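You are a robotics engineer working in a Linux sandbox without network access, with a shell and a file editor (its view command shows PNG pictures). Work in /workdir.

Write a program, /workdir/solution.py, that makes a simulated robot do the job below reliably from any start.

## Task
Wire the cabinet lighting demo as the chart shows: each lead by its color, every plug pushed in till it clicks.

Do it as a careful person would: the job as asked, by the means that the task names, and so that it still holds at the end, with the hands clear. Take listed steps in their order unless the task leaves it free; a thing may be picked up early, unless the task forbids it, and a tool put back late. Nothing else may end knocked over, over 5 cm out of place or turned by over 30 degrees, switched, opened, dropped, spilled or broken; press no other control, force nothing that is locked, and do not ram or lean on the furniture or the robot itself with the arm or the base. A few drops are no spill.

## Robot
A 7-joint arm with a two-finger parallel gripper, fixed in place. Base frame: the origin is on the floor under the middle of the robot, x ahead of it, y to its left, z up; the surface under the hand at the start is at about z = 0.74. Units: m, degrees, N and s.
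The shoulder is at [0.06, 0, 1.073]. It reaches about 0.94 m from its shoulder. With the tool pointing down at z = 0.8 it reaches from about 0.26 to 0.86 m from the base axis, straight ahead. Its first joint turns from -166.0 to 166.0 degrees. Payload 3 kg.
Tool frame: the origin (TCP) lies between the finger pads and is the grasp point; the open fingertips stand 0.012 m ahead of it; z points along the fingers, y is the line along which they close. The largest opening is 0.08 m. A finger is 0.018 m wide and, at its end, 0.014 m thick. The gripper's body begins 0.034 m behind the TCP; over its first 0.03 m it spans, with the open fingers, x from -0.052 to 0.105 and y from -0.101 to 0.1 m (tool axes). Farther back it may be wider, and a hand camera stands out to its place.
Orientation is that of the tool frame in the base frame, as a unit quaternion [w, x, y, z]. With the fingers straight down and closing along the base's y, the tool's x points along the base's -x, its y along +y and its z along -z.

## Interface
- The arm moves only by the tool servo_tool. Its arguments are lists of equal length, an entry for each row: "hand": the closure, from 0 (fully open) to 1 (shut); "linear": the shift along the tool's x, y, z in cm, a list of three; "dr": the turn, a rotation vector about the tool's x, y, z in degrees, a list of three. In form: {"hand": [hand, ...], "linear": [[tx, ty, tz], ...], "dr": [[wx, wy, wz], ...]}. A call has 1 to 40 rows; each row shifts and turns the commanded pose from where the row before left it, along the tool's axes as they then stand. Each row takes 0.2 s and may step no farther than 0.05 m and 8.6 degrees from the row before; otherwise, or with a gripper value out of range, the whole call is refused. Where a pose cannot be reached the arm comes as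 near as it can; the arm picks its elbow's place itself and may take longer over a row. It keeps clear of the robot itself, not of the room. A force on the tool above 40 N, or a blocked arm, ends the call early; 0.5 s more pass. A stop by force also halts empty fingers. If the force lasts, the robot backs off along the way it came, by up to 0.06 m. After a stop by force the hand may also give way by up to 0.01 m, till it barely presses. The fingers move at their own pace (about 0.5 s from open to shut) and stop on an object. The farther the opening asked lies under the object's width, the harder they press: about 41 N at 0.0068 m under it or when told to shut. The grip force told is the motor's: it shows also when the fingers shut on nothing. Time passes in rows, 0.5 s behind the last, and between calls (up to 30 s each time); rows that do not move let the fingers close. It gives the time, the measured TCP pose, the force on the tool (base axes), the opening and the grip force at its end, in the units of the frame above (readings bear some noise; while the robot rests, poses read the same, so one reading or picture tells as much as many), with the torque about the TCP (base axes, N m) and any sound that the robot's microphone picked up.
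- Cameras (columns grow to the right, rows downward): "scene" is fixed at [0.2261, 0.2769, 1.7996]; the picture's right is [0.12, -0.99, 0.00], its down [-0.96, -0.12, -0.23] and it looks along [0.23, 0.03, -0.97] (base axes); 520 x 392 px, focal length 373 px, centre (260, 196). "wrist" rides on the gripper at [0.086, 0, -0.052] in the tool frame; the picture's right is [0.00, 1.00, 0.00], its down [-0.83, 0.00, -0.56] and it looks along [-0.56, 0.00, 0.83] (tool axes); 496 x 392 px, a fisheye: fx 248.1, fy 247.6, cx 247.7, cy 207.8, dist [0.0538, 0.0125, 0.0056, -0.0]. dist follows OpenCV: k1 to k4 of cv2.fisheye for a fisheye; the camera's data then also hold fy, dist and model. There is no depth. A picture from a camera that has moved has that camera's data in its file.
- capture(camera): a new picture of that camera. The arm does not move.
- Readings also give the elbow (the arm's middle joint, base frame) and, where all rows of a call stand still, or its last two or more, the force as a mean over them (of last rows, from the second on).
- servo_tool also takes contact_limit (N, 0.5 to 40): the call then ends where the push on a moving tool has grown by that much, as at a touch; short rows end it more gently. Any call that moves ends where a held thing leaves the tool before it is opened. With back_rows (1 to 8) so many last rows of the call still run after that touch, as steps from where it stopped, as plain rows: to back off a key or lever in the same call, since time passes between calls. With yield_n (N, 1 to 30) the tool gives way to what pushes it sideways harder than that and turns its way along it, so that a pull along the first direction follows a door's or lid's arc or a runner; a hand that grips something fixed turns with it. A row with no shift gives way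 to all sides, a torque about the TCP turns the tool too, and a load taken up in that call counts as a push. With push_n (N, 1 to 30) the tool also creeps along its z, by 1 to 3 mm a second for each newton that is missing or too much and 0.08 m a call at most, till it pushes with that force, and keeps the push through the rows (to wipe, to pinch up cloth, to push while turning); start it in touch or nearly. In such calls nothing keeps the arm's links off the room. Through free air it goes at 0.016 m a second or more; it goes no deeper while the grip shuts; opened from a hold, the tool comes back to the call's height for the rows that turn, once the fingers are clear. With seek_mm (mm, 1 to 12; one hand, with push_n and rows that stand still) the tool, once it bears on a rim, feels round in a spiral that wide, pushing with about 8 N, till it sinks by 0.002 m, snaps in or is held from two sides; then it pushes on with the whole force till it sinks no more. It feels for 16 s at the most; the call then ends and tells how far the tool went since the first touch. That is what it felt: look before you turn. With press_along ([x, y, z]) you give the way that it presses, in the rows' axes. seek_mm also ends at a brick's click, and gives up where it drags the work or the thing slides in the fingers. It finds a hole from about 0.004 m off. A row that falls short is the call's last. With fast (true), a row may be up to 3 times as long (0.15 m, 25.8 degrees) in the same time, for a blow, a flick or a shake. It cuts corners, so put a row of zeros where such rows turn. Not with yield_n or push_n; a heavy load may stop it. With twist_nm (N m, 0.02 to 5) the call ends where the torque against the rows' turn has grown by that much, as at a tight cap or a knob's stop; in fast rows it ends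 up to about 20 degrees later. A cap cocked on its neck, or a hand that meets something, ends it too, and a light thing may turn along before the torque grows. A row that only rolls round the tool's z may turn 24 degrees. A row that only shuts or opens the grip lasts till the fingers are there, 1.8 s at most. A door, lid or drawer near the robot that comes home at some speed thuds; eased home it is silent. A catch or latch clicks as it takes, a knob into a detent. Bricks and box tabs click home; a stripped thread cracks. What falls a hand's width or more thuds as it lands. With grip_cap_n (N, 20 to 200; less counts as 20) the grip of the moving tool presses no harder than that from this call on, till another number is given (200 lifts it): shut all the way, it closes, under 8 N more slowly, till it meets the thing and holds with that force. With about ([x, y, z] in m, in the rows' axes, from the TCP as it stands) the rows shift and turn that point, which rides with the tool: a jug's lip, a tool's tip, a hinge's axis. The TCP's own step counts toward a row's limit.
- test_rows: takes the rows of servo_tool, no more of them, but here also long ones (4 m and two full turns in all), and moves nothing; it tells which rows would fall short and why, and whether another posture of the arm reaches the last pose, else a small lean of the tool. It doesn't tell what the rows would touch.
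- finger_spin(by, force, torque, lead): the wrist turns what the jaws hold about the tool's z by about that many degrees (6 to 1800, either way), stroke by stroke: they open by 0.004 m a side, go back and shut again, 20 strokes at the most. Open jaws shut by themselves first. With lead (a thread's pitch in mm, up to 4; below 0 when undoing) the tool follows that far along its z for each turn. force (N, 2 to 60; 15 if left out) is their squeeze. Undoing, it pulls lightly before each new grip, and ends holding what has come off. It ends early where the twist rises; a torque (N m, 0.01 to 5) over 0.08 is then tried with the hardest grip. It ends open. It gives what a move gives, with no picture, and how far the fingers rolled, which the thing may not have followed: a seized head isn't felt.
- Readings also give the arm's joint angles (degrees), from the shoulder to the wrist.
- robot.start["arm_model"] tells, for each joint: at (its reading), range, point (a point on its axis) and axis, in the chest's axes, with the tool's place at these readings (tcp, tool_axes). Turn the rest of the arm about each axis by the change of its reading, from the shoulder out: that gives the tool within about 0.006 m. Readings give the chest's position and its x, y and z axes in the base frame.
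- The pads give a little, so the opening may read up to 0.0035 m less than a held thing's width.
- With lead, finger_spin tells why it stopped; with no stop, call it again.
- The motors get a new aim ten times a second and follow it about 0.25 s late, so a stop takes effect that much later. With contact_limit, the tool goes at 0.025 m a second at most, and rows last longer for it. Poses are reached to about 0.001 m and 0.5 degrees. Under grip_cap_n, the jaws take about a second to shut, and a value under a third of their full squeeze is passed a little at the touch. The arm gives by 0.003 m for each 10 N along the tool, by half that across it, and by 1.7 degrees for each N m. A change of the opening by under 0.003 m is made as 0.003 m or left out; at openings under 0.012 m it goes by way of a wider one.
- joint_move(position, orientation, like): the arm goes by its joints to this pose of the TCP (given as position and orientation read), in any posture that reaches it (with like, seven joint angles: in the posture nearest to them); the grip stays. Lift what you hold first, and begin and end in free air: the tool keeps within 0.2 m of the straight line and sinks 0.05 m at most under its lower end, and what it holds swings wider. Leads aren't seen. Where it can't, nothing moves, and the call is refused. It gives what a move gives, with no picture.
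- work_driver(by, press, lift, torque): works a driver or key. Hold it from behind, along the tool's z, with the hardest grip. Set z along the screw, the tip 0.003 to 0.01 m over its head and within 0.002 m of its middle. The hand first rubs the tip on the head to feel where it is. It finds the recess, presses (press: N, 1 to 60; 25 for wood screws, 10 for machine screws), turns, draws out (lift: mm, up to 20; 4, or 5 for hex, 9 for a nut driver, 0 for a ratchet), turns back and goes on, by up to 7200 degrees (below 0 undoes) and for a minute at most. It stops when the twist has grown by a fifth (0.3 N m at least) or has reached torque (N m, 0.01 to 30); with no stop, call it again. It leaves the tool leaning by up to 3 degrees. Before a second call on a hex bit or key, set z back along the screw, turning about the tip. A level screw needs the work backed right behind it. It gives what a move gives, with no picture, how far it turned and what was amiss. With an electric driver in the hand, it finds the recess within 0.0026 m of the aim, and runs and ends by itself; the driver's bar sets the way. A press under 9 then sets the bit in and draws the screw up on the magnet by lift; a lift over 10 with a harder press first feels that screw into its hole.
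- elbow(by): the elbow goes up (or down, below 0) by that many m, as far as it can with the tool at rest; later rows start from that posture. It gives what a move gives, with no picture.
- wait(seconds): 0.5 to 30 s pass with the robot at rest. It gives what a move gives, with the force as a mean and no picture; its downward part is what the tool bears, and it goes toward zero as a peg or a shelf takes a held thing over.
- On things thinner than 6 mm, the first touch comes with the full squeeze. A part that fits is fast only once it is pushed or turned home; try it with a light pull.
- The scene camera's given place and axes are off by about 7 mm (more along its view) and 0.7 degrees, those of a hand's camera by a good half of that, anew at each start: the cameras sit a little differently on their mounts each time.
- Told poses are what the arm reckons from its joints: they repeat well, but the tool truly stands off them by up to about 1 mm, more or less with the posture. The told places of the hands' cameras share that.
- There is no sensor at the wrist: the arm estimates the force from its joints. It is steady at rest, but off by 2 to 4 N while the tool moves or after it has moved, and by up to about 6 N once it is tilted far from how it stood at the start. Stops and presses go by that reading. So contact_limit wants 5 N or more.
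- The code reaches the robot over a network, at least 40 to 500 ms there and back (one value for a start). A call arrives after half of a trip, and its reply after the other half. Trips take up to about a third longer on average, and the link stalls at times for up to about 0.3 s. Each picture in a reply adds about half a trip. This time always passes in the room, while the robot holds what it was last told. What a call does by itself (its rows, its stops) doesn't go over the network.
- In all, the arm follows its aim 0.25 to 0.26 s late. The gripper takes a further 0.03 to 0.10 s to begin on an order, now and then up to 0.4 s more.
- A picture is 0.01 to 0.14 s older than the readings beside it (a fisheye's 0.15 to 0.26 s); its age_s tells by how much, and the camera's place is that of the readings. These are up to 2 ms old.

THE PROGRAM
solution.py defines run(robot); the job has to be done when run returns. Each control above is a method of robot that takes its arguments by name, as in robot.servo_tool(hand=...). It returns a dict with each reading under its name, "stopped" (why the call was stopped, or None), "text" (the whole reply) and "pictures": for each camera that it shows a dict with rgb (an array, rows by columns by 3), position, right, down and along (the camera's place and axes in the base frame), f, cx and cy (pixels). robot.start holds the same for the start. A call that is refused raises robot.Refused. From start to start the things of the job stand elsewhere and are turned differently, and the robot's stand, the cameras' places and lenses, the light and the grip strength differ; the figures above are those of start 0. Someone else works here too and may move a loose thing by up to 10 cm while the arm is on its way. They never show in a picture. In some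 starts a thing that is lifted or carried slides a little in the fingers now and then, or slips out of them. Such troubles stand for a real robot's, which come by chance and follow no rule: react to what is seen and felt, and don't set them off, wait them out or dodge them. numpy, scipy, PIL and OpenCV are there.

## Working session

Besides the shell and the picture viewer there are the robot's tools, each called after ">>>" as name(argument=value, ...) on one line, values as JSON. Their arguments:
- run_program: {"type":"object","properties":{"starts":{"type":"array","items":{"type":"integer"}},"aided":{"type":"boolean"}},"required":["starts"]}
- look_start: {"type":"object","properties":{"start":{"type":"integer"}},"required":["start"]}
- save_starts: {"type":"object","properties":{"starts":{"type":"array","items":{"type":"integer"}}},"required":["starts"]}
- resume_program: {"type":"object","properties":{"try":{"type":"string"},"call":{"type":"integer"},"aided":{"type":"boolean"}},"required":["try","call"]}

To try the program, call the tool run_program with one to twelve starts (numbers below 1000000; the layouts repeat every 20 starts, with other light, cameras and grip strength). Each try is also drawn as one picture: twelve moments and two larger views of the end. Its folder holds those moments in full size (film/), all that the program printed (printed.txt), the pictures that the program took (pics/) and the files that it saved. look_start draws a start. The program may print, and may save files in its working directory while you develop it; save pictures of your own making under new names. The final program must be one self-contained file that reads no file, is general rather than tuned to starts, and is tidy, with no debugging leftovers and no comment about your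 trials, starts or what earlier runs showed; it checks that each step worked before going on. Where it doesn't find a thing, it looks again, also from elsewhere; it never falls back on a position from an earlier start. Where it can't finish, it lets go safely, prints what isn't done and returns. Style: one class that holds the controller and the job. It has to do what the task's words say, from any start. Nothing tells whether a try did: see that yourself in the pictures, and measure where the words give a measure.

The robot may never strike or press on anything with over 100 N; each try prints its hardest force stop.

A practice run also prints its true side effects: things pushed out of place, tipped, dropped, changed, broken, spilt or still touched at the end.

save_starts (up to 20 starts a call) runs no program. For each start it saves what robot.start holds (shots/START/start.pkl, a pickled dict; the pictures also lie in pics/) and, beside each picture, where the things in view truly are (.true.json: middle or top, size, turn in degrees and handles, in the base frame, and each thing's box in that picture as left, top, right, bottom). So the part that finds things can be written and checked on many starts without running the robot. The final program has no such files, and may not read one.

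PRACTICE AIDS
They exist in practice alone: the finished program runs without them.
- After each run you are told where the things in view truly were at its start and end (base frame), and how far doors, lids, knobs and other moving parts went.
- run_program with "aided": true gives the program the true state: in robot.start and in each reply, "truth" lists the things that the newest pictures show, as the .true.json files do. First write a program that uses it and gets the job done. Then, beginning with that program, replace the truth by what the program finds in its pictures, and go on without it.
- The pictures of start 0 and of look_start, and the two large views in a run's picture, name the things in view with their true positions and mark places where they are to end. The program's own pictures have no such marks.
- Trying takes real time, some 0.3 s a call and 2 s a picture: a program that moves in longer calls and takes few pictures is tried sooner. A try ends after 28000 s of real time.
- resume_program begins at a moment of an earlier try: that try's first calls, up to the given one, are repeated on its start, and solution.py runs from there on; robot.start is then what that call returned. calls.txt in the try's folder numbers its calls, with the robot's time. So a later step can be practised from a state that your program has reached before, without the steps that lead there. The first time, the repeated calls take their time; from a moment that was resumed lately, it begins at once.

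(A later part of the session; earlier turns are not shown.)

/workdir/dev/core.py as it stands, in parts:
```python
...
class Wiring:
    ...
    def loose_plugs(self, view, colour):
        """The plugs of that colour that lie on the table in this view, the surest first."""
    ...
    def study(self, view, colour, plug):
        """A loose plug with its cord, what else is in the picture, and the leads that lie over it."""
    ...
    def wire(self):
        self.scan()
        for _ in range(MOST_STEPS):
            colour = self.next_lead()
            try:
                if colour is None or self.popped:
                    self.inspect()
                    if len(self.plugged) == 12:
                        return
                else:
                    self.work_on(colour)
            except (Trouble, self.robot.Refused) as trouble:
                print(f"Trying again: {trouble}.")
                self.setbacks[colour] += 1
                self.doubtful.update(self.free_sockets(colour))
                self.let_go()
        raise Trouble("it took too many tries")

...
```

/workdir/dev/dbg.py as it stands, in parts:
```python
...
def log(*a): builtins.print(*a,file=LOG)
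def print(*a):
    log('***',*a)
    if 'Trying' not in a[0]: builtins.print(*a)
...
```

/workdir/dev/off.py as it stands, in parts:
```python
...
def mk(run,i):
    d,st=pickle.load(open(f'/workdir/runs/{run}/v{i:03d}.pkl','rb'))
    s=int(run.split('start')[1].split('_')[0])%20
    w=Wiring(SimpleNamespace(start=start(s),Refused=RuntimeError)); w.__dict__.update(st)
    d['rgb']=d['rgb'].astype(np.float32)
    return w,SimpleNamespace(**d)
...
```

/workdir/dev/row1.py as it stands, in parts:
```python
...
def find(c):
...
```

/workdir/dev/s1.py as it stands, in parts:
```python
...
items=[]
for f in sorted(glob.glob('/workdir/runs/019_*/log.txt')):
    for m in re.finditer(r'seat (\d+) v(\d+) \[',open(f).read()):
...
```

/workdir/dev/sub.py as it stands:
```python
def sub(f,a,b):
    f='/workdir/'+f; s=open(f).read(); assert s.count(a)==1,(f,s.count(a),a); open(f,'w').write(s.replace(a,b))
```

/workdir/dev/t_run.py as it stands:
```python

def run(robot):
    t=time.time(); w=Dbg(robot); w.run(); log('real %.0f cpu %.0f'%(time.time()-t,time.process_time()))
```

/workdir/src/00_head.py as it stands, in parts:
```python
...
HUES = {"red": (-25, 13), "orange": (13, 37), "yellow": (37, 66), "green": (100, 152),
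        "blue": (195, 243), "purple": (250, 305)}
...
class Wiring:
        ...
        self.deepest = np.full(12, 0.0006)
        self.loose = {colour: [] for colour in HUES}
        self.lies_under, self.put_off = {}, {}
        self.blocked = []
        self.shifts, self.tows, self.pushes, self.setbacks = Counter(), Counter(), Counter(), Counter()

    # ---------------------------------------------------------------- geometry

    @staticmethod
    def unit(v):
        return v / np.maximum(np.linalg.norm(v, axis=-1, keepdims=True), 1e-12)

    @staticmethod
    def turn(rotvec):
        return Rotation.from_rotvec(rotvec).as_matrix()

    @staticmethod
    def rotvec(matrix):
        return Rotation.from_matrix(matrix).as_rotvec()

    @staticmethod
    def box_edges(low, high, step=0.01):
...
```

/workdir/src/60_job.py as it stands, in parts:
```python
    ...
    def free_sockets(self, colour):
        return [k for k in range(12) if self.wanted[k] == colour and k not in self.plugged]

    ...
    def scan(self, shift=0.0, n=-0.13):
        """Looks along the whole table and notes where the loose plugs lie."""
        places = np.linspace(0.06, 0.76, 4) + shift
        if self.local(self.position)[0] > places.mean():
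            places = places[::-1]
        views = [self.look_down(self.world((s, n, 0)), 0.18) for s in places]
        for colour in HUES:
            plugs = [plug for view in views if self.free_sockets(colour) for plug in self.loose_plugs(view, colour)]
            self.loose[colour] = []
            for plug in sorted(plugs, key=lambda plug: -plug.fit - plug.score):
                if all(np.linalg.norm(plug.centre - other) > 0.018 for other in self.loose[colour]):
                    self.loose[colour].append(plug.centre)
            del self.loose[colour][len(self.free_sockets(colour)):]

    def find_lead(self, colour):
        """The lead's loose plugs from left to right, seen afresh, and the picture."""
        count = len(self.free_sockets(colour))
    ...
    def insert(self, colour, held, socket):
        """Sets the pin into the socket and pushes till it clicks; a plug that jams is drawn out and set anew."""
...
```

View /workdir/dev/g.png

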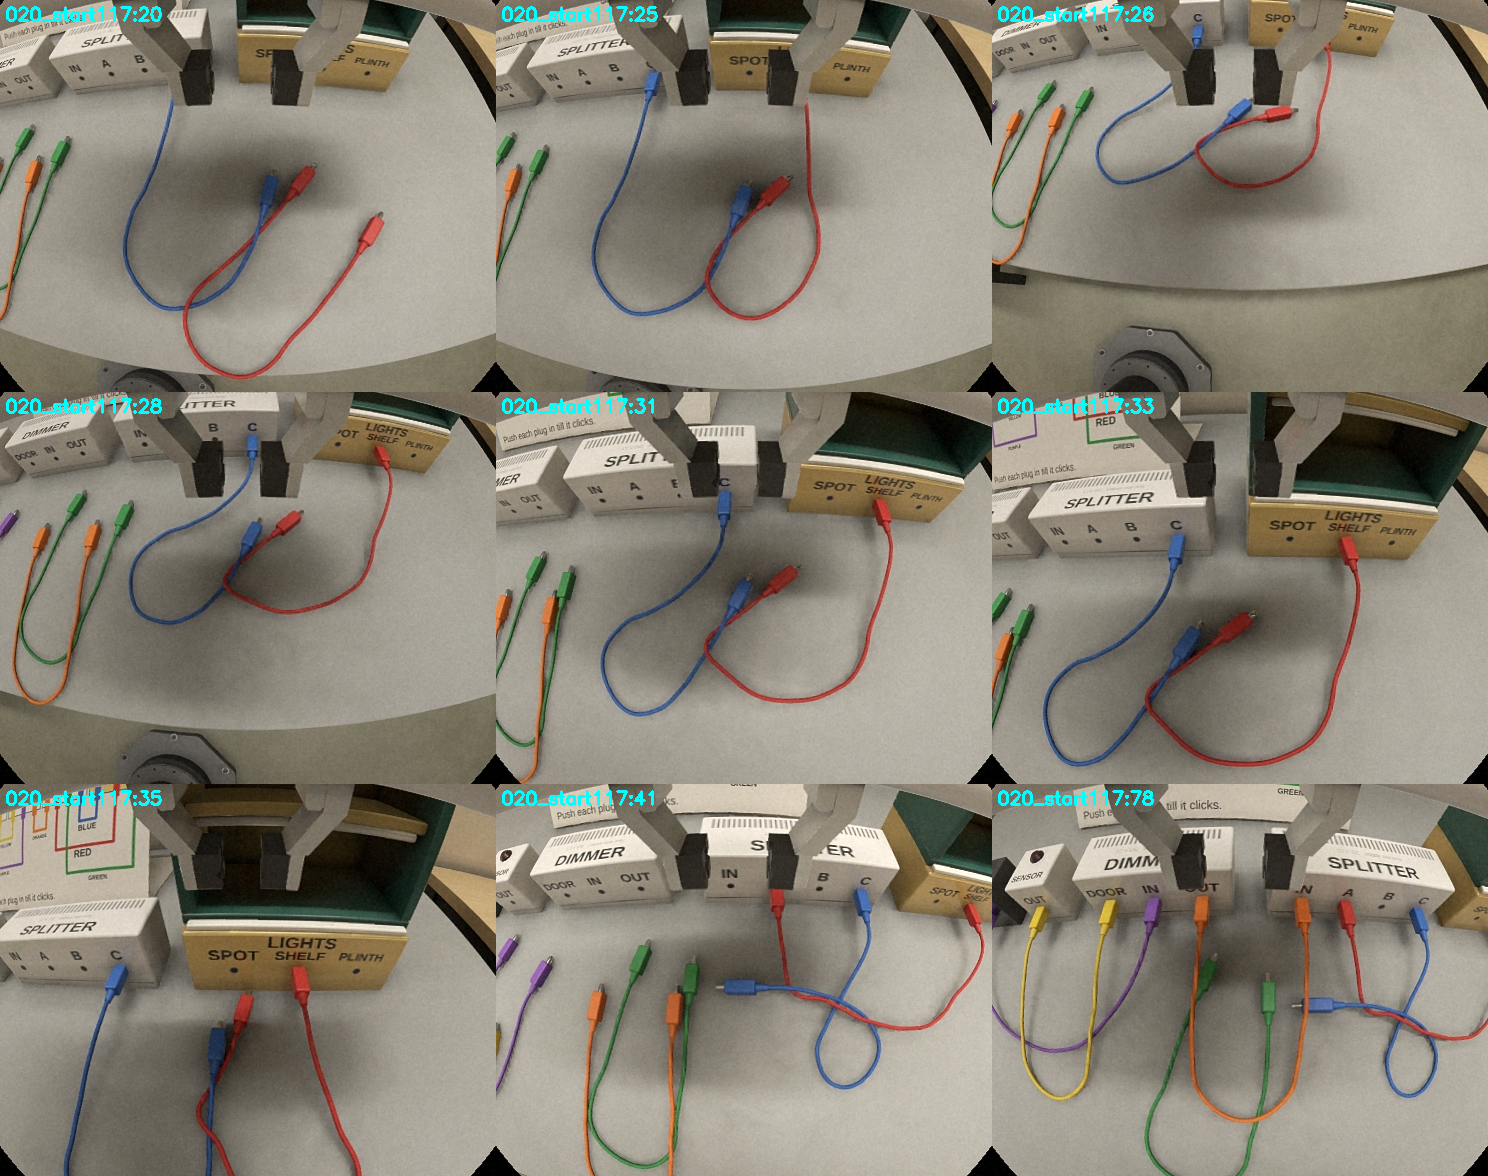

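```bash
cd /workdir && f(){ grep -v "^ seat\|  hover\|  hold\|  push\|  seek\|^row\|^adjust\|^chart\|  shut w11\|nose\|> None cord.*None" $1 | sed 's/row [0-9]*: the force on the tool changed by as much as was aske\? / /; s/array//g; s/  */ /g; s/Trying again: //; s/ f0\.[0-9]* s[01]\.[0-9]*//g' | grep -v "STOP.*w 0.011. F.*0.0[34].\]" | grep -v "^BLUE\|^GREEN\|^RED\|^ORANGE" | cut -c1-110 ; }; f runs/020_start117/log.txt | sed -n 38,140p
```

```text
 take (0.398 -0.116 b2) v70 -> 5 cord 40 {} clut 75 tilt 15 back 13 sw 0 op 19
 tow ('9.3 op16', ([ 0.366, -0.219, 0.013]), ([-0.094, 0.046, 0.003]), ([ 0.376, -0.212, 0.006]))
 shut w2.1 h12.9
 take (0.455 -0.094 b90) v71 -> 9 cord 40 {'red': 27} None
 take (0.373 -0.117 b-58) v73 -> 5 cord 40 {'yellow': 34} clut 4 tilt 15 back 5 sw 0 op 26
 tow ('33.5 op16', ([ 0.292, -0.17 , 0.013]), ([-0.1 , 0.032, 0.003]), ([ 0.288, -0.169, 0.006]))
 take (0.457 -0.095 b91) v77 -> 9 cord 40 {'red': 26} None
 take (0.412 -0.087 b-1) v78 -> None cord 35 {'orange': 21} clut 5 tilt 15 back 5 sw 0 op 26
 tow ('24.7 op16', ([ 0.396, -0.216, 0.013]), ([-0.016, -0.073, 0.003]), ([ 0.408, -0.157, 0.006]))
 aside 0.557
 STOP t676 w 0.0271 F [0.3, -1.7, 0.7] [ 0.412 -0.091 0.026]
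 STOP t682 w 0.034 F [0.5, 0.1, 3.9] [ 0.412 -0.091 0.027]
*** the fingers met something on their way down.
 take (0.412 -0.087 b-1) v82 -> None cord 35 {'orange': 21} clut 42 tilt 15 back 5 sw 0 op 26
 tow ('22.6 op16', ([ 0.411, -0.121, 0.013]), ([-0.023, -0.055, 0.003]), ([ 0.402, -0.145, 0.006]))
 shut w1.6 h13.1
 take (0.403 -0.144 b-22) v83 -> None cord 40 {'orange': 8} clut 0 tilt 15 back 5 sw 0 op 26
 tow ('4.6 op16', ([ 0.373, -0.212, 0.013]), ([-0.048, -0.076, 0.003]), ([ 0.367, -0.223, 0.006]))
 shut w2.2 h13.6
 take (0.372 -0.220 b-43) v85 -> None cord 40 {} clut 0 tilt 15 back 5 sw 0 op 26
 aside 0.555
 take (0.362 -0.072 b1) v88 -> None cord 40 {'orange': 23} clut 117 tilt 15 back 5 sw 0 op 19
 tow ('59.1 op16', ([ 0.378, -0.213, 0.013]), ([ 0.06 , -0.086, 0.003]), ([ 0.364, -0.171, 0.006]))
 take (0.455 -0.091 b85) v89 -> 9 cord 40 {'red': 27, 'green': 15} None
 take (0.362 -0.072 b-1) v91 -> None cord 40 {'orange': 23} clut 126 tilt 15 back 5 sw 0 op 19
 tow ('59.5 op16', ([ 0.379, -0.213, 0.013]), ([ 0.063, -0.084, 0.003]), ([ 0.364, -0.172, 0.006]))
 aside 0.478
 take (0.521 -0.072 b17) v93 -> 11 cord 40 {} clut 9 tilt 20 back 5 sw 0 op 26
*** the green plug is no longer where it lay.
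 take (0.457 -0.078 b68) v95 -> 9 cord 40 {'red': 27, 'green': 16} clut 342 tilt 20 back 13 sw -25 op 29
 take (0.519 -0.071 b20) v98 -> 11 cord 40 {} clut 4 tilt 20 back 5 sw 0 op 19
 take (0.468 -0.074 b66) v102 -> 9 cord 40 {'red': 27, 'orange': -7, 'green': 23} None
 take (0.438 -0.074 b75) v103 -> 7 cord 40 {'orange': 25} None
 tow ('181.7 op20', ([ 0.584, -0.117, 0.013]), ([ 0.12 , -0.008, 0.003]), ([ 0.548, -0.113, 0.006]))
 take (0.468 -0.074 b68) v104 -> 9 cord 40 {'red': 27, 'orange': -7, 'green': 23} None
*** the blue plug can't be taken where it lies.
 take (0.468 -0.074 b68) v106 -> 9 cord 40 {'red': 27, 'orange': -7, 'green': 23} None
 tow ('115.1 op16', ([ 0.584, -0.154, 0.013]), ([-0.043, -0.012, 0.003]), ([ 0.508, -0.088, 0.006]))
 shut w2.3 h13.3
 take (0.474 -0.072 b55) v107 -> 9 cord 40 {'red': 2, 'green': 20} clut 340 tilt 20 back 9 sw -25 op 29
 take (0.439 -0.075 b75) v108 -> 7 cord 40 {'orange': 23} None
 tow ('136.5 op20', ([ 0.594, -0.118, 0.013]), ([ 0.12 , -0.003, 0.003]), ([ 0.551, -0.112, 0.006]))
 take (0.470 -0.073 b79) v109 -> 9 cord 40 {'orange': -7, 'green': 21} None
*** the blue plug can't be taken where it lies.
 take (0.469 -0.073 b80) v111 -> 9 cord 40 {'red': 19, 'orange': -7, 'green': 21} None
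 tow ('89.7 op16', ([ 0.568, -0.148, 0.013]), ([-0.055, -0.024, 0.003]), ([ 0.525, -0.089, 0.006]))
 shut w2.3 h13.4
 take (0.471 -0.072 b65) v112 -> 9 cord 40 {} None
 take (0.442 -0.072 b63) v113 -> 7 cord 40 {'orange': 23} clut 298 tilt 25 back 2 sw -25 op 29
 tow ('109.0 op16', ([ 0.564, -0.116, 0.013]), ([ 0.118, -0.023, 0.003]), ([ 0.552, -0.113, 0.006]))
 STOP t1012 w 0.0153 F [0.1, -1.3, 2.1] [ 0.564 -0.115 0.016]
 shut w3.3 h12.3
 STOP t1025 w 0.0032 F [-0.7, 3.7, 0.9] [ 0.597 -0.121 0.017]
 take (0.478 -0.076 b46) v115 -> 7 cord 40 {'orange': 13} clut 633 tilt 25 back 2 sw -12 op 24
 tow ('50.2 op16', ([ 0.619, -0.15 , 0.013]), ([0.118, 0.019, 0.003]), ([ 0.578, -0.135, 0.006]))
 take (0.493 -0.069 b57) v116 -> 9 cord 40 {'red': 22, 'green': 25} clut 490 tilt 20 back 13 sw -25 op 29
 take (0.478 -0.076 b46) v117 -> 7 cord 40 {'orange': 12} clut 634 tilt 25 back 2 sw -12 op 24
 tow ('49.3 op16', ([ 0.619, -0.15 , 0.013]), ([0.119, 0.017, 0.003]), ([ 0.578, -0.134, 0.006]))
 shut w2.7 h13.0
 STOP t1057 w 0.0027 F [-1.4, 5.6, 0.0] [ 0.645 -0.143 0.017]
 take (0.490 -0.089 b50) v119 -> 7 cord 40 {'orange': 8} clut 399 tilt 10 back 13 sw 0 op 19
 tow ('68.5 op16', ([ 0.632, -0.159, 0.013]), ([0.104, 0.014, 0.003]), ([ 0.575, -0.141, 0.006]))
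 take (0.495 -0.075 b63) v120 -> 9 cord 40 {'red': 28, 'green': 32} clut 470 tilt 25 back 2 sw -25 op 29
 take (0.489 -0.090 b51) v121 -> 7 cord 40 {'orange': 8} clut 411 tilt 10 back 13 sw 0 op 19
 tow ('69.5 op16', ([ 0.632, -0.159, 0.013]), ([0.104, 0.014, 0.003]), ([ 0.575, -0.141, 0.006]))
 STOP t1086 w 0.0157 F [0.0, -1.2, 2.2] [ 0.632 -0.158 0.016]
 shut w3.9 h13.4
 HEARD t1100 pop
 take (0.353 -0.016 b2) v132 -> 4 cord 1 {} clut 68 tilt 15 back 2 sw 0 op 26
 take (0.735 -0.014 b-1) v135 -> 10 cord 24 {} clut 67 tilt 20 back 13 sw 0 op 26
scan (0, -0.13) v142 {'r': [[0.62, -0.08]], 'o': [], 'y': [], 'g': [[0.64, -0.14]], 'b': [[0.61, -0.11]], 'p':
 take (0.618 -0.087 b127) v143 -> 6 cord 40 {'blue': 3} None
 tow ('103.6 op24', ([ 0.735, -0.068, 0.013]), ([ 0.062, -0.102, 0.003]), ([ 0.725, -0.061, 0.006]))
 take (0.790 -0.013 b-0) v144 -> 11 cord 24 {} clut 70 tilt 20 back 13 sw 0 op 26
 take (0.637 -0.138 b41) v147 -> 7 cord 40 {} clut 21 tilt 15 back 5 sw 0 op 26
 take (0.619 -0.090 b115) v151 -> 6 cord 40 {'blue': 2} None
 tow ('88.9 op20', ([ 0.747, -0.088, 0.013]), ([ 0.115, -0.035, 0.003]), ([ 0.731, -0.076, 0.006]))
 take (0.613 -0.116 b140) v152 -> 9 cord 40 {'red': 24, 'green': -4} None
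 take (0.619 -0.090 b115) v153 -> 6 cord 40 {'blue': 2} None
 tow ('87.3 op20', ([ 0.747, -0.087, 0.013]), ([ 0.115, -0.036, 0.003]), ([ 0.731, -0.076, 0.006]))
 STOP t1299 w 0.0202 F [-0.7, -1.9, 3.8] [ 0.748 -0.086 0.018]
 STOP t1306 w 0.0282 F [-0.8, -1.1, 3.6] [ 0.748 -0.087 0.019]
*** the fingers met something on their way down.
 take (0.619 -0.090 b118) v155 -> 6 cord 40 {'blue': 3} None
 tow ('59.3 op24', ([ 0.72 , -0.077, 0.013]), ([ 0.065, -0.083, 0.003]), ([ 0.716, -0.075, 0.006]))
 STOP t1335 w 0.0321 F [-0.2, -0.5, 3.2] [ 0.72 -0.077 0.016]
*** the fingers met something on their way down.
 take (0.620 -0.089 b119) v157 -> 6 cord 40 {'blue': 3} None
 tow ('96.1 op24', ([ 0.735, -0.078, 0.013]), ([ 0.008, -0.12 , 0.003]), ([ 0.731, -0.076, 0.006]))
 STOP t1358 w 0.0242 F [0.0, -0.5, 2.5] [ 0.735 -0.078 0.017]
 STOP t1364 w 0.0322 F [-1.8, -1.8, 2.6] [ 0.736 -0.078 0.015]
*** the fingers met something on their way down.
 take (0.619 -0.089 b117) v159 -> 6 cord 40 {'blue': 3} None
 tow ('107.9 op24', ([ 0.735, -0.079, 0.013]), ([ 0.012, -0.119, 0.003]), ([ 0.731, -0.078, 0.006]))
 STOP t1387 w 0.0242 F [-0.3, 0.2, 1.9] [ 0.735 -0.079 0.017]
 STOP t1394 w 0.0322 F [-0.8, -1.1, 1.9] [ 0.735 -0.079 0.015]
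*** the fingers met something on their way down.
 take (0.613 -0.117 b140) v160 -> 9 cord 40 {'red': 26, 'green': -3} None
*** the blue plug can't be taken where it lies.
 take (0.613 -0.116 b140) v162 -> 9 cord 40 {'red': 26, 'green': -3} None
 tow ('129.4 op24', ([ 0.651, -0.073, 0.013]), ([ 0.111, -0.045, 0.003]), ([ 0.708, -0.096, 0.006]))
 STOP t1421 w 0.0241 F [-1.4, -1.1, 2.9] [ 0.651 -0.072 0.016]
 STOP t1428 w 0.0321 F [-0.5, -1.3, 2.6] [ 0.651 -0.073 0.016]
```

```bash
cd /workdir && cat > dev/st.py <<'E'
import re,glob,collections,sys
G=collections.defaultdict(list)
for f in sorted(glob.glob('/workdir/runs/0[12][0-9]_*/log.txt')):
    if int(f.split('/')[-2][:3])<int(sys.argv[1]): continue
    L=open(f).read().splitlines()
    idx=[i for i,l in enumerate(L) if re.match(r'[A-Z]{3,6} t\d',l)]+[len(L)]
    for a,b in zip(idx,idx[1:]):
        B=L[a:b]
        # cut at first seat line
        c=next((i for i,l in enumerate(B) if l.startswith(' seat')),len(B)); B=B[:c]
        T='\n'.join(B)
        m=list(re.finditer(r' take .*? v(\d+) -> .*(\{.*\}) clut (\d+) tilt (\d+) back (\d+) sw (\S+) op (\d+)',T))
        if not m or 'hover' not in T: continue
        m=m[-1]; cl=int(m[3])
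        t=re.search(r'Trying again: (.*)',T); out=t[1] if t and 'on purpose' not in t[1] else 'ok'
        out=re.sub(r'red|green|blue|orange|yellow|purple','X',out)
        bn=0 if cl<10 else 10 if cl<30 else 30 if cl<60 else 60 if cl<90 else 90 if cl<130 else 130 if cl<200 else 200
        G[(bn,m[2]!='{}')].append(out)
for k in sorted(G): print(k,len(G[k]),dict(collections.Counter(x[:32] for x in G[k])))
E
python3 dev/st.py 14
```

```text
(0, False) 1055 {'ok': 1048, 'the fingers did not get the X pl': 2, 'the X plug did not click in ligh': 2, 'the X plug sits too askew in the': 1, 'the fingers met something on the': 1, 'the X plug is no longer where it': 1}
(0, True) 30 {'ok': 28, 'the X plug is no longer where it': 1, 'the fingers met something on the': 1}
(10, False) 71 {'ok': 67, 'the fingers met something on the': 1, 'the X plug is no longer where it': 3}
(10, True) 11 {'ok': 7, 'the X plug is no longer where it': 3, 'the plug was stopped on its way.': 1}
(30, False) 10 {'ok': 10}
(30, True) 2 {'ok': 1, 'the X plug did not click in spli': 1}
(60, False) 2 {'ok': 2}
(60, True) 3 {'ok': 2, 'the fingers met something on the': 1}
(90, False) 1 {'the plug was stopped on its way.': 1}
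(90, True) 4 {'the plug was stopped on its way.': 1, 'ok': 2, 'the fingers met something on the': 1}
(130, True) 4 {'ok': 3, 'the plug was stopped on its way.': 1}
```

```bash
cd /workdir && cat > dev/st2.py <<'E'
import re,glob,collections,sys,numpy as np
G=collections.defaultdict(list)
for f in sorted(glob.glob('/workdir/runs/020_*/log.txt')):
    seen=set()
    for m in re.finditer(r'seat (\d+) v(\d+) \[(.*?)\].*rel (\S+)',open(f).read()):
        k=int(m[1]); 
        if k in seen: G[k].append(float(m[4]))
        else: G[100+k].append(-float(m[3].split()[1]))
        seen.add(k)
for k in sorted(G): print(k,np.sort(G[k]).round(1).tolist())
E
python3 dev/st2.py; dev/sum.sh 020 3 | grep ==
```

```text
0 [-0.7, -0.5, -0.4, -0.3, -0.3, -0.1, -0.0, 0.1, 0.1, 0.1, 0.1, 0.2, 0.3, 0.3, 0.3, 0.4, 0.5, 0.6]
1 [-0.3, -0.1, 0.1, 0.1, 0.1, 0.1, 0.2, 0.2, 0.2, 0.2, 0.2, 0.2, 0.3, 0.3, 0.4, 0.4, 0.5, 0.5, 0.5, 0.8]
2 [-0.3, -0.3, -0.2, -0.2, -0.1, -0.1, -0.1, -0.0, 0.0, 0.0, 0.1, 0.1, 0.2, 0.2, 0.2, 0.2, 0.2, 0.3]
3 [-0.3, -0.2, -0.2, -0.0, 0.0, 0.1, 0.2, 0.3, 0.3, 0.3, 0.4, 0.4, 0.4, 0.4, 0.5, 0.6, 1.0, 1.0, 1.1, 1.3]
4 [-0.3, -0.3, -0.1, -0.1, -0.1, -0.0, 0.0, 0.0, 0.2, 0.3, 0.3, 0.3, 0.4, 0.4, 0.4, 0.5, 0.6, 0.7, 0.7, 1.0, 1.9, 2.0]
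5 [-0.2, -0.1, -0.1, -0.1, -0.0, 0.0, 0.0, 0.1, 0.2, 0.2, 0.2, 0.2, 0.3, 0.3, 0.4, 0.5, 0.6, 0.6, 1.0, 1.1]
6 [-0.3, -0.2, -0.2, -0.1, -0.1, 0.0, 0.0, 0.1, 0.1, 0.1, 0.2, 0.2, 0.3, 0.4, 0.4]
7 [-0.7, -0.6, -0.3, -0.3, -0.2, -0.2, -0.2, -0.1, -0.1, -0.0, 0.0, 0.2, 0.3, 0.4, 0.5, 0.6, 0.7]
8 [-0.3, -0.3, -0.2, -0.1, -0.0, 0.2, 0.2, 0.2, 0.2, 0.4, 0.4, 0.5, 0.5, 0.6, 0.7, 0.7, 0.8, 0.8, 0.8, 1.0, 1.3, 1.3]
9 [-1.0, -0.4, -0.4, -0.3, -0.2, -0.2, 0.0, 0.0, 0.1, 0.2, 0.3, 0.4, 0.4, 0.5, 0.5, 0.6, 0.6, 1.4, 1.6]
10 [-0.9, -0.4, -0.2, -0.1, -0.0, 0.1, 0.1, 0.1, 0.2, 0.2, 0.3, 0.3, 0.3, 0.3, 0.4, 0.5, 0.6, 0.7, 1.0, 1.8, 2.5, 2.8]
11 [-0.5, -0.4, -0.2, -0.1, -0.1, -0.0, 0.0, 0.1, 0.1, 0.2, 0.2, 0.2, 0.3, 0.3, 0.3, 0.4, 0.4, 0.7, 0.8, 2.3, 2.3, 2.9, 3.0, 3.0]
100 [-1.0, -0.9, -0.8, -0.7, -0.5, -0.3, -0.3, -0.1, -0.1, -0.1, 0.2, 0.4]
101 [-0.9, -0.8, -0.7, -0.6, -0.6, -0.5, -0.5, -0.4, -0.2, -0.2, -0.1, -0.0]
102 [-0.8, -0.7, -0.6, -0.6, -0.5, -0.5, -0.4, -0.3, -0.3, -0.2, 0.1, 0.3]
103 [-1.3, -1.1, -1.0, -1.0, -0.9, -0.8, -0.7, -0.6, -0.5, -0.4, -0.4, -0.3]
104 [-1.1, -0.9, -0.8, -0.4, -0.4, -0.4, -0.3, -0.2, -0.2, -0.2, -0.1, 0.0]
105 [-1.1, -0.8, -0.7, -0.7, -0.7, -0.5, -0.4, -0.3, -0.2, -0.1, -0.1, -0.0]
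106 [-1.2, -1.0, -0.9, -0.9, -0.8, -0.8, -0.7, -0.7, -0.6, -0.3, -0.2, -0.1]
107 [-0.9, -0.9, -0.8, -0.7, -0.6, -0.5, -0.4, -0.3, -0.3, -0.3, -0.2, -0.0]
108 [-1.3, -1.3, -0.8, -0.8, -0.8, -0.6, -0.6, -0.6, -0.4, -0.4, -0.4, -0.3]
109 [-1.5, -1.0, -1.0, -0.9, -0.8, -0.7, -0.6, -0.6, -0.5, 0.3, 0.6]
110 [-1.8, -1.6, -1.5, -1.4, -1.4, -1.3, -1.3, -1.2, -1.1, -1.1, -1.0, -0.3]
111 [-1.5, -1.3, -1.2, -1.1, -1.0, -1.0, -0.6, -0.6, -0.6, -0.1, -0.1, 0.5]
== 020_start81 real 606 cpu 17 tows 2 asides 3 pushes 10 seeks 2 OK
== 020_start82 real 568 cpu 16 tows 1 asides 3 pushes 10 seeks 2 OK
== 020_start88 real 602 cpu 17 tows 2 asides 3 pushes 9 seeks 3 OK
== 020_start89 real 656 cpu 20 tows 1 asides 3 pushes 14 seeks 0 OK
== 020_start91 real 519 cpu 14 tows 0 asides 2 pushes 6 seeks 6 OK
== 020_start93 real 587 cpu 16 tows 0 asides 4 pushes 10 seeks 2 OK
== 020_start94 real 578 cpu 16 tows 1 asides 3 pushes 9 seeks 3 OK
== 020_start96 real 646 cpu 18 tows 2 asides 3 pushes 9 seeks 3 OK
== 020_start97 real 1683 cpu 59 tows 27 asides 4 pushes 19 seeks 8 OK
== 020_start99 real 634 cpu 18 tows 1 asides 3 pushes 11 seeks 2 OK
== 020_start107 real 611 cpu 15 tows 1 asides 2 pushes 11 seeks 1 OK
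== 020_start117 real 1585 cpu 89 tows 37 asides 4 pushes 12 seeks 3 FAIL
```

```bash
cd /workdir && for r in 011_start17 015_start37 016_start37 016_start57; do echo == $r; grep -A9 -m1 "^BLUE t[0-9]* v[0-9]* ([^(]*$" runs/$r/log.txt | cut -c1-130; done; python3 - <<'E'
import re,glob,collections,sys,numpy as np
# tow outcome stats
rows=[]
for f in sorted(glob.glob('/workdir/runs/0[12][0-9]_*/log.txt')):
    if int(f.split('/')[-2][:3])<18: continue
    L=open(f).read().splitlines()
    idx=[i for i,l in enumerate(L) if re.match(r'[A-Z]{3,6} t\d',l)]+[len(L)]
    Bs=['\n'.join(L[a:b]) for a,b in zip(idx,idx[1:])]
    for n,T in enumerate(Bs):
        T=T.split(' seat')[0]
        m=re.search(r" tow \('(\S+) op(\d+)', array\(\[(.*?)\]\), array\(\[(.*?)\]\), array\(\[(.*?)\]\)",T)
        if not m or 'hover' in T or not re.search('shut|STOP',T): continue
        P=lambda s:np.array([float(x) for x in s.split(',')])[:2]
        t=re.search(r' take \((\S+) (\S+) b(\S+)',T); p0=np.array([float(t[1]),float(t[2])]); pred=P(m[5])
        if 'Trying' in T: rows.append((float(m[1]),np.linalg.norm(P(m[3])-p0),np.nan)); continue
        nx=next((B for B in Bs[n+1:] if B.split()[0]==T.split()[0]),None)
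        if nx is None: continue
        Q=np.array([[float(a),float(b)] for a,b in re.findall(r'\((\S+) (\S+) b',nx.splitlines()[0])])
        q=Q[np.minimum(np.linalg.norm(Q-pred,axis=1),np.linalg.norm(Q-p0,axis=1)).argmin()]
        rows.append((float(m[1]),np.linalg.norm(P(m[3])-p0),np.linalg.norm(q-pred)))
R=np.array(rows)
for lo,hi in ((0,5),(5,10),(10,20),(20,40),(40,80),(80,999)):
    r=R[(R[:,0]>=lo)&(R[:,0]<hi)]; print(lo,hi,len(r),'nograsp',np.isnan(r[:,2]).sum(),'good(<3cm)',(r[:,2]<0.03).sum(),'bad',(r[:,2]>=0.03).sum())
for lo,hi in ((0,.05),(.05,.08),(.08,.11),(.11,1)):
    r=R[(R[:,1]>=lo)&(R[:,1]<hi)]; print(lo,hi,len(r),'nograsp',np.isnan(r[:,2]).sum(),'good(<3cm)',(r[:,2]<0.03).sum(),'bad',(r[:,2]>=0.03).sum())
E
```

```text
== 011_start17
BLUE t637 v59 (0.599 -0.111 b-1 f0.85 s0.89)
 take (0.599 -0.111 b-1 f0.85 s0.89) v59 -> 8 cord 40 {'red': 25} clut 15 tilt 15 back 13 sw 0 op 26
  hover v60 [ 0.6  0.1 -0.2] [ 2.  1. -1.] fit 0.81
  STOP t648 row 11: the force on the tool changed by as much as was ask w 0.0269 F [-0.2, -0.8, 0.8] [ 0.599 -0.123  0.016]
  shut w11.2 h16.2
  hold v61 d [ 1.8 -0.2  1.7] [-0.2 -3.2  0.5] fit 0.65 w 0.0112 F [ 0. -1.  1.]
  push [ 0.1 -4.3  0.3] -> [-0.2  6.8  0. ] 5.0s [  1. -10.   0.] NO SNAP
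  STOP t668 row 3: the force on the tool changed by as much as was aske w 0.0112 F [-5.1, -6.1, 0.6] [ 0.575 -0.033  0.04 ]
  hold v62 d [ 1.3 -0.3 -1.1] [-0.1 -3.6  0.1] fit 0.79 w 0.0112 F [ 0. -8. -0.]
  push [ 0.8 -2.9  0.3] -> [-0.2  6.9  0.2] 17.7s [ 1. -9. -0.] NO SNAP
== 015_start37
BLUE t532 v54 (0.600 -0.111 b-3 f0.79 s0.92)
 take (0.600 -0.111 b-3 f0.79 s0.92) v54 -> 8 cord 40 {'red': 25} clut 12 tilt 15 back 13 sw 0 op 26
  hover v55 [ 1.1  0.1 -0.7] [ 1.  0. -2.] fit 0.77
  shut w11.3 h15.1
  hold v56 d [1.7 0.7 1.2] [-0.  -0.3  0.2] fit 0.73 w 0.0113 F [-0.  1. -0.]
  push [ 0.2 -3.8 -0.1] -> [0.3 8.3 0. ] 5.8s [  1. -10.   1.] NO SNAP {'push_n': 24, 'seek_mm': 3}
  push [0.3 8.3 0. ] -> [ 0.1 11.8 -4.6] 2.7s [ -3. -26.   3.] OK {'push_n': 30}
RED t573 v57 (0.702 -0.127 b-41 f0.89 s0.98) (0.766 -0.177 b-39 f0.88 s1.00)
 take (0.766 -0.177 b-39 f0.88 s1.00) v57 -> 10 cord 40 {} clut 0 tilt 20 back 5 sw 0 op 26
  hover v58 [ 0.1 -0.1 -0.6] [-1.  1. -0.] fit 0.87
== 016_start37
BLUE t101 v19 (0.670 -0.136 b-13 f0.87 s0.99)
 take (0.670 -0.136 b-13 f0.87 s0.99) v19 -> 9 cord 40 {'red': 27} clut 72 tilt 20 back 13 sw -12 op 24
 tow None
  hover v20 [ 1.1 -0.  -0.8] [-3.  2. -2.] fit 0.84
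  STOP t112 row 11: the force on the tool changed by as much as was ask w 0.0244 F [-0.9, -0.6, 2.5] [ 0.668 -0.148  0.018]
  shut w11.3 h17.7
  hold v21 d [1.6 1.  1.9] [0.  3.7 0.1] fit 0.65 w 0.0113 F [-1. -0.  0.]
  STOP t129 row 9: the force on the tool changed by as much as was aske w 0.0113 F [-1.5, -1.3, 0.1] [ 0.681 -0.038  0.039]
  seek [ 0.1  1.2 -0.1] -> [-0.4  8.8  0.1] 3.7s [ -1. -12.   1.] OK
RED t140 v22 (0.703 -0.125 b-52 f0.89 s1.00) (0.766 -0.177 b-40 f0.88 s0.99)
== 016_start57
BLUE t93 v19 (0.671 -0.136 b-14 f0.87 s0.98)
 take (0.671 -0.136 b-14 f0.87 s0.98) v19 -> 9 cord 40 {'red': 27} clut 91 tilt 20 back 13 sw -12 op 24
 tow None
  hover v20 [ 1.  -0.  -0.5] [-1.  1. -1.] fit 0.89
  shut w11.2 h17.6
  hold v21 d [0.6 0.4 1.2] [-0.1  4.  -0. ] fit 0.60 w 0.0112 F [2. 0. 0.]
  STOP t119 row 9: the force on the tool changed by as much as was aske w 0.0112 F [-0.5, -2.5, 1.0] [ 0.681 -0.037  0.04 ]
  seek [-0.1  0.6 -0.2] -> [ 0.7  8.  -0.1] 3.9s [  1. -10.   1.] OK
RED t129 v22 (0.702 -0.125 b-52 f0.89 s1.00) (0.766 -0.177 b-40 f0.88 s0.99)
 take (0.766 -0.177 b-40 f0.88 s0.99) v22 -> 10 cord 40 {} clut 0 tilt 20 back 5 sw 0 op 26
0 5 41 nograsp 0 good(<3cm) 39 bad 2
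5 10 32 nograsp 0 good(<3cm) 11 bad 21
10 20 10 nograsp 0 good(<3cm) 4 bad 6
20 40 18 nograsp 6 good(<3cm) 3 bad 9
40 80 22 nograsp 15 good(<3cm) 0 bad 7
80 999 36 nograsp 26 good(<3cm) 2 bad 8
0 0.05 38 nograsp 13 good(<3cm) 21 bad 4
0.05 0.08 43 nograsp 9 good(<3cm) 22 bad 12
0.08 0.11 35 nograsp 10 good(<3cm) 13 bad 12
0.11 1 43 nograsp 15 good(<3cm) 3 bad 25
```

```bash
cd /workdir && cat dev/mkres.py; python3 - <<'E'
import sys; sys.path.insert(0,'dev')
from sub import sub
J='src/60_job.py'
sub(J,'''        for colour in HUES:
            plugs = [plug for view in views if self.free_sockets(colour) for plug in self.loose_plugs(view, colour)]
            self.loose[colour] = []
            for plug in sorted(plugs, key=lambda plug: -plug.fit - plug.score):
                if all(np.linalg.norm(plug.centre - other) > 0.018 for other in self.loose[colour]):
                    self.loose[colour].append(plug.centre)
            del self.loose[colour][len(self.free_sockets(colour)):]
''','''        for colour in HUES:
            count = len(self.free_sockets(colour))
            plugs = [plug for view in views if count for plug in self.loose_plugs(view, colour)]
            self.loose[colour], self.lies_under[colour] = [], set()
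            for plug in sorted(plugs, key=lambda plug: -plug.fit - plug.score):
                if len(self.loose[colour]) < count and self.distance(plug.centre, self.loose[colour]) > 0.018:
                    nearest = min(views, key=lambda view: np.linalg.norm(view.aim - plug.centre))
                    self.loose[colour].append(plug.centre)
                    self.lies_under[colour].update(self.study(nearest, colour, plug).covers)
''')
sub('src/00_head.py','''    @staticmethod
    def turn(rotvec):''','''    @staticmethod
    def distance(point, others):
        return min((np.linalg.norm(point - other) for other in others), default=np.inf)

    @staticmethod
    def turn(rotvec):''')
E
./build.sh dev/t_run.py; cd dev; cat > lu.py <<'E'
from off import *
import re,glob,sys
from multiprocessing import Pool
def job(f):
    r=f.split('/')[-2]; T=open(f).read(); i=int(re.search(r'scan \(\) v(\d+)',T)[1])
    w,_=mk(r,i); V=[mk(r,k)[1] for k in range(i-3,i+1)]
    w.position=V[0].tool[0]; it=iter(V)
    def ld(p,h):
        v=next(it); v.aim=p; return v
    w.look_down=ld; w.scan()
    close=set(re.findall(r'(?s)([A-Z]+) t\d+ v\d+ \([^\n]*\) \([^\n]*\n take [^\n]*cord \d+ (\{[^\n]+?\})',T[:T.find('seat')+3000]))
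    return int(r.split('start')[1])%20,r,{k[0]:''.join(x[0] for x in v) for k,v in w.lies_under.items() if v},sum(map(len,w.loose.values()))
for x in sorted(Pool(8).map(job,glob.glob('/workdir/runs/019_*/log.txt')+glob.glob('/workdir/runs/02*/log.txt')+glob.glob('/workdir/runs/018_*/log.txt'))): print(*x)
E
python3 lu.py
```

```text
# usage: mkres.py run viewid bodyfile : builds solution.py that resumes with the state at that view
import sys,pickle,base64,subprocess,os,json
run,i,body=sys.argv[1],int(sys.argv[2]),sys.argv[3]
d,st=pickle.load(open(f'/workdir/runs/{run}/v{i:03d}.pkl','rb'))
s=int(run.split('start')[1].split('_')[0])%20
S=pickle.load(open(f'/workdir/shots/{s}/start.pkl','rb'))
keep={k:S[k] for k in ('arm_model','chest position')}
hf=f'/workdir/runs/{run}/h{i:03d}.pkl'
H=pickle.load(open(hf,'rb')) if os.path.exists(hf) else None
blob=base64.b64encode(pickle.dumps((st,keep,H))).decode()
open('/workdir/dev/_res.py','w').write(f'''
import base64
def resumed(robot,opening=0):
    st,keep,H=pickle.loads(base64.b64decode("{blob}"))
    r=SimpleNamespace(start={{**robot.start,**keep}})
    w=Dbg(r); w.robot=robot; w.__dict__.update(st); w.opening=opening
    if H: w.held=H[1]; w.colour=H[2]
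    return w
'''+open(body).read())
subprocess.run(['/workdir/build.sh','dev/_res.py'])
0 018_start40 {} 12
0 019_start60 {} 12
1 020_start81 {} 12
2 018_start62 {} 12
2 020_start82 {} 12
3 019_start63 {} 12
4 018_start64 {'p': 'y'} 12
4 019_start84 {} 12
5 018_start45 {'r': 'b'} 12
5 019_start65 {'r': 'b'} 12
6 018_start46 {'o': 'pr', 'y': 'p', 'p': 'y'} 12
6 019_start66 {'o': 'pr', 'y': 'p', 'p': 'y'} 12
6 019_start86 {'y': 'p', 'p': 'y'} 12
7 018_start67 {'g': 'oy'} 12
7 019_start87 {'g': 'o'} 12
7 020_start107 {'g': 'o'} 12
8 018_start68 {} 12
8 020_start88 {} 12
9 018_start49 {} 12
9 020_start89 {} 12
10 019_start70 {'b': 'g'} 12
11 018_start71 {} 12
11 020_start91 {} 12
12 018_start52 {} 12
12 019_start72 {} 12
13 020_start93 {} 12
14 018_start74 {} 12
14 020_start94 {} 12
15 019_start75 {} 12
16 020_start96 {'o': 'p'} 12
17 019_start77 {'r': 'b', 'y': 'p', 'g': 'o', 'b': 'r'} 12
17 020_start117 {'r': 'b', 'y': 'p', 'g': 'o', 'b': 'r'} 12
17 020_start97 {'r': 'b', 'y': 'p', 'g': 'o', 'b': 'r'} 12
18 018_start58 {'o': 'g'} 12
18 019_start78 {'o': 'g'} 12
19 020_start99 {} 12
```

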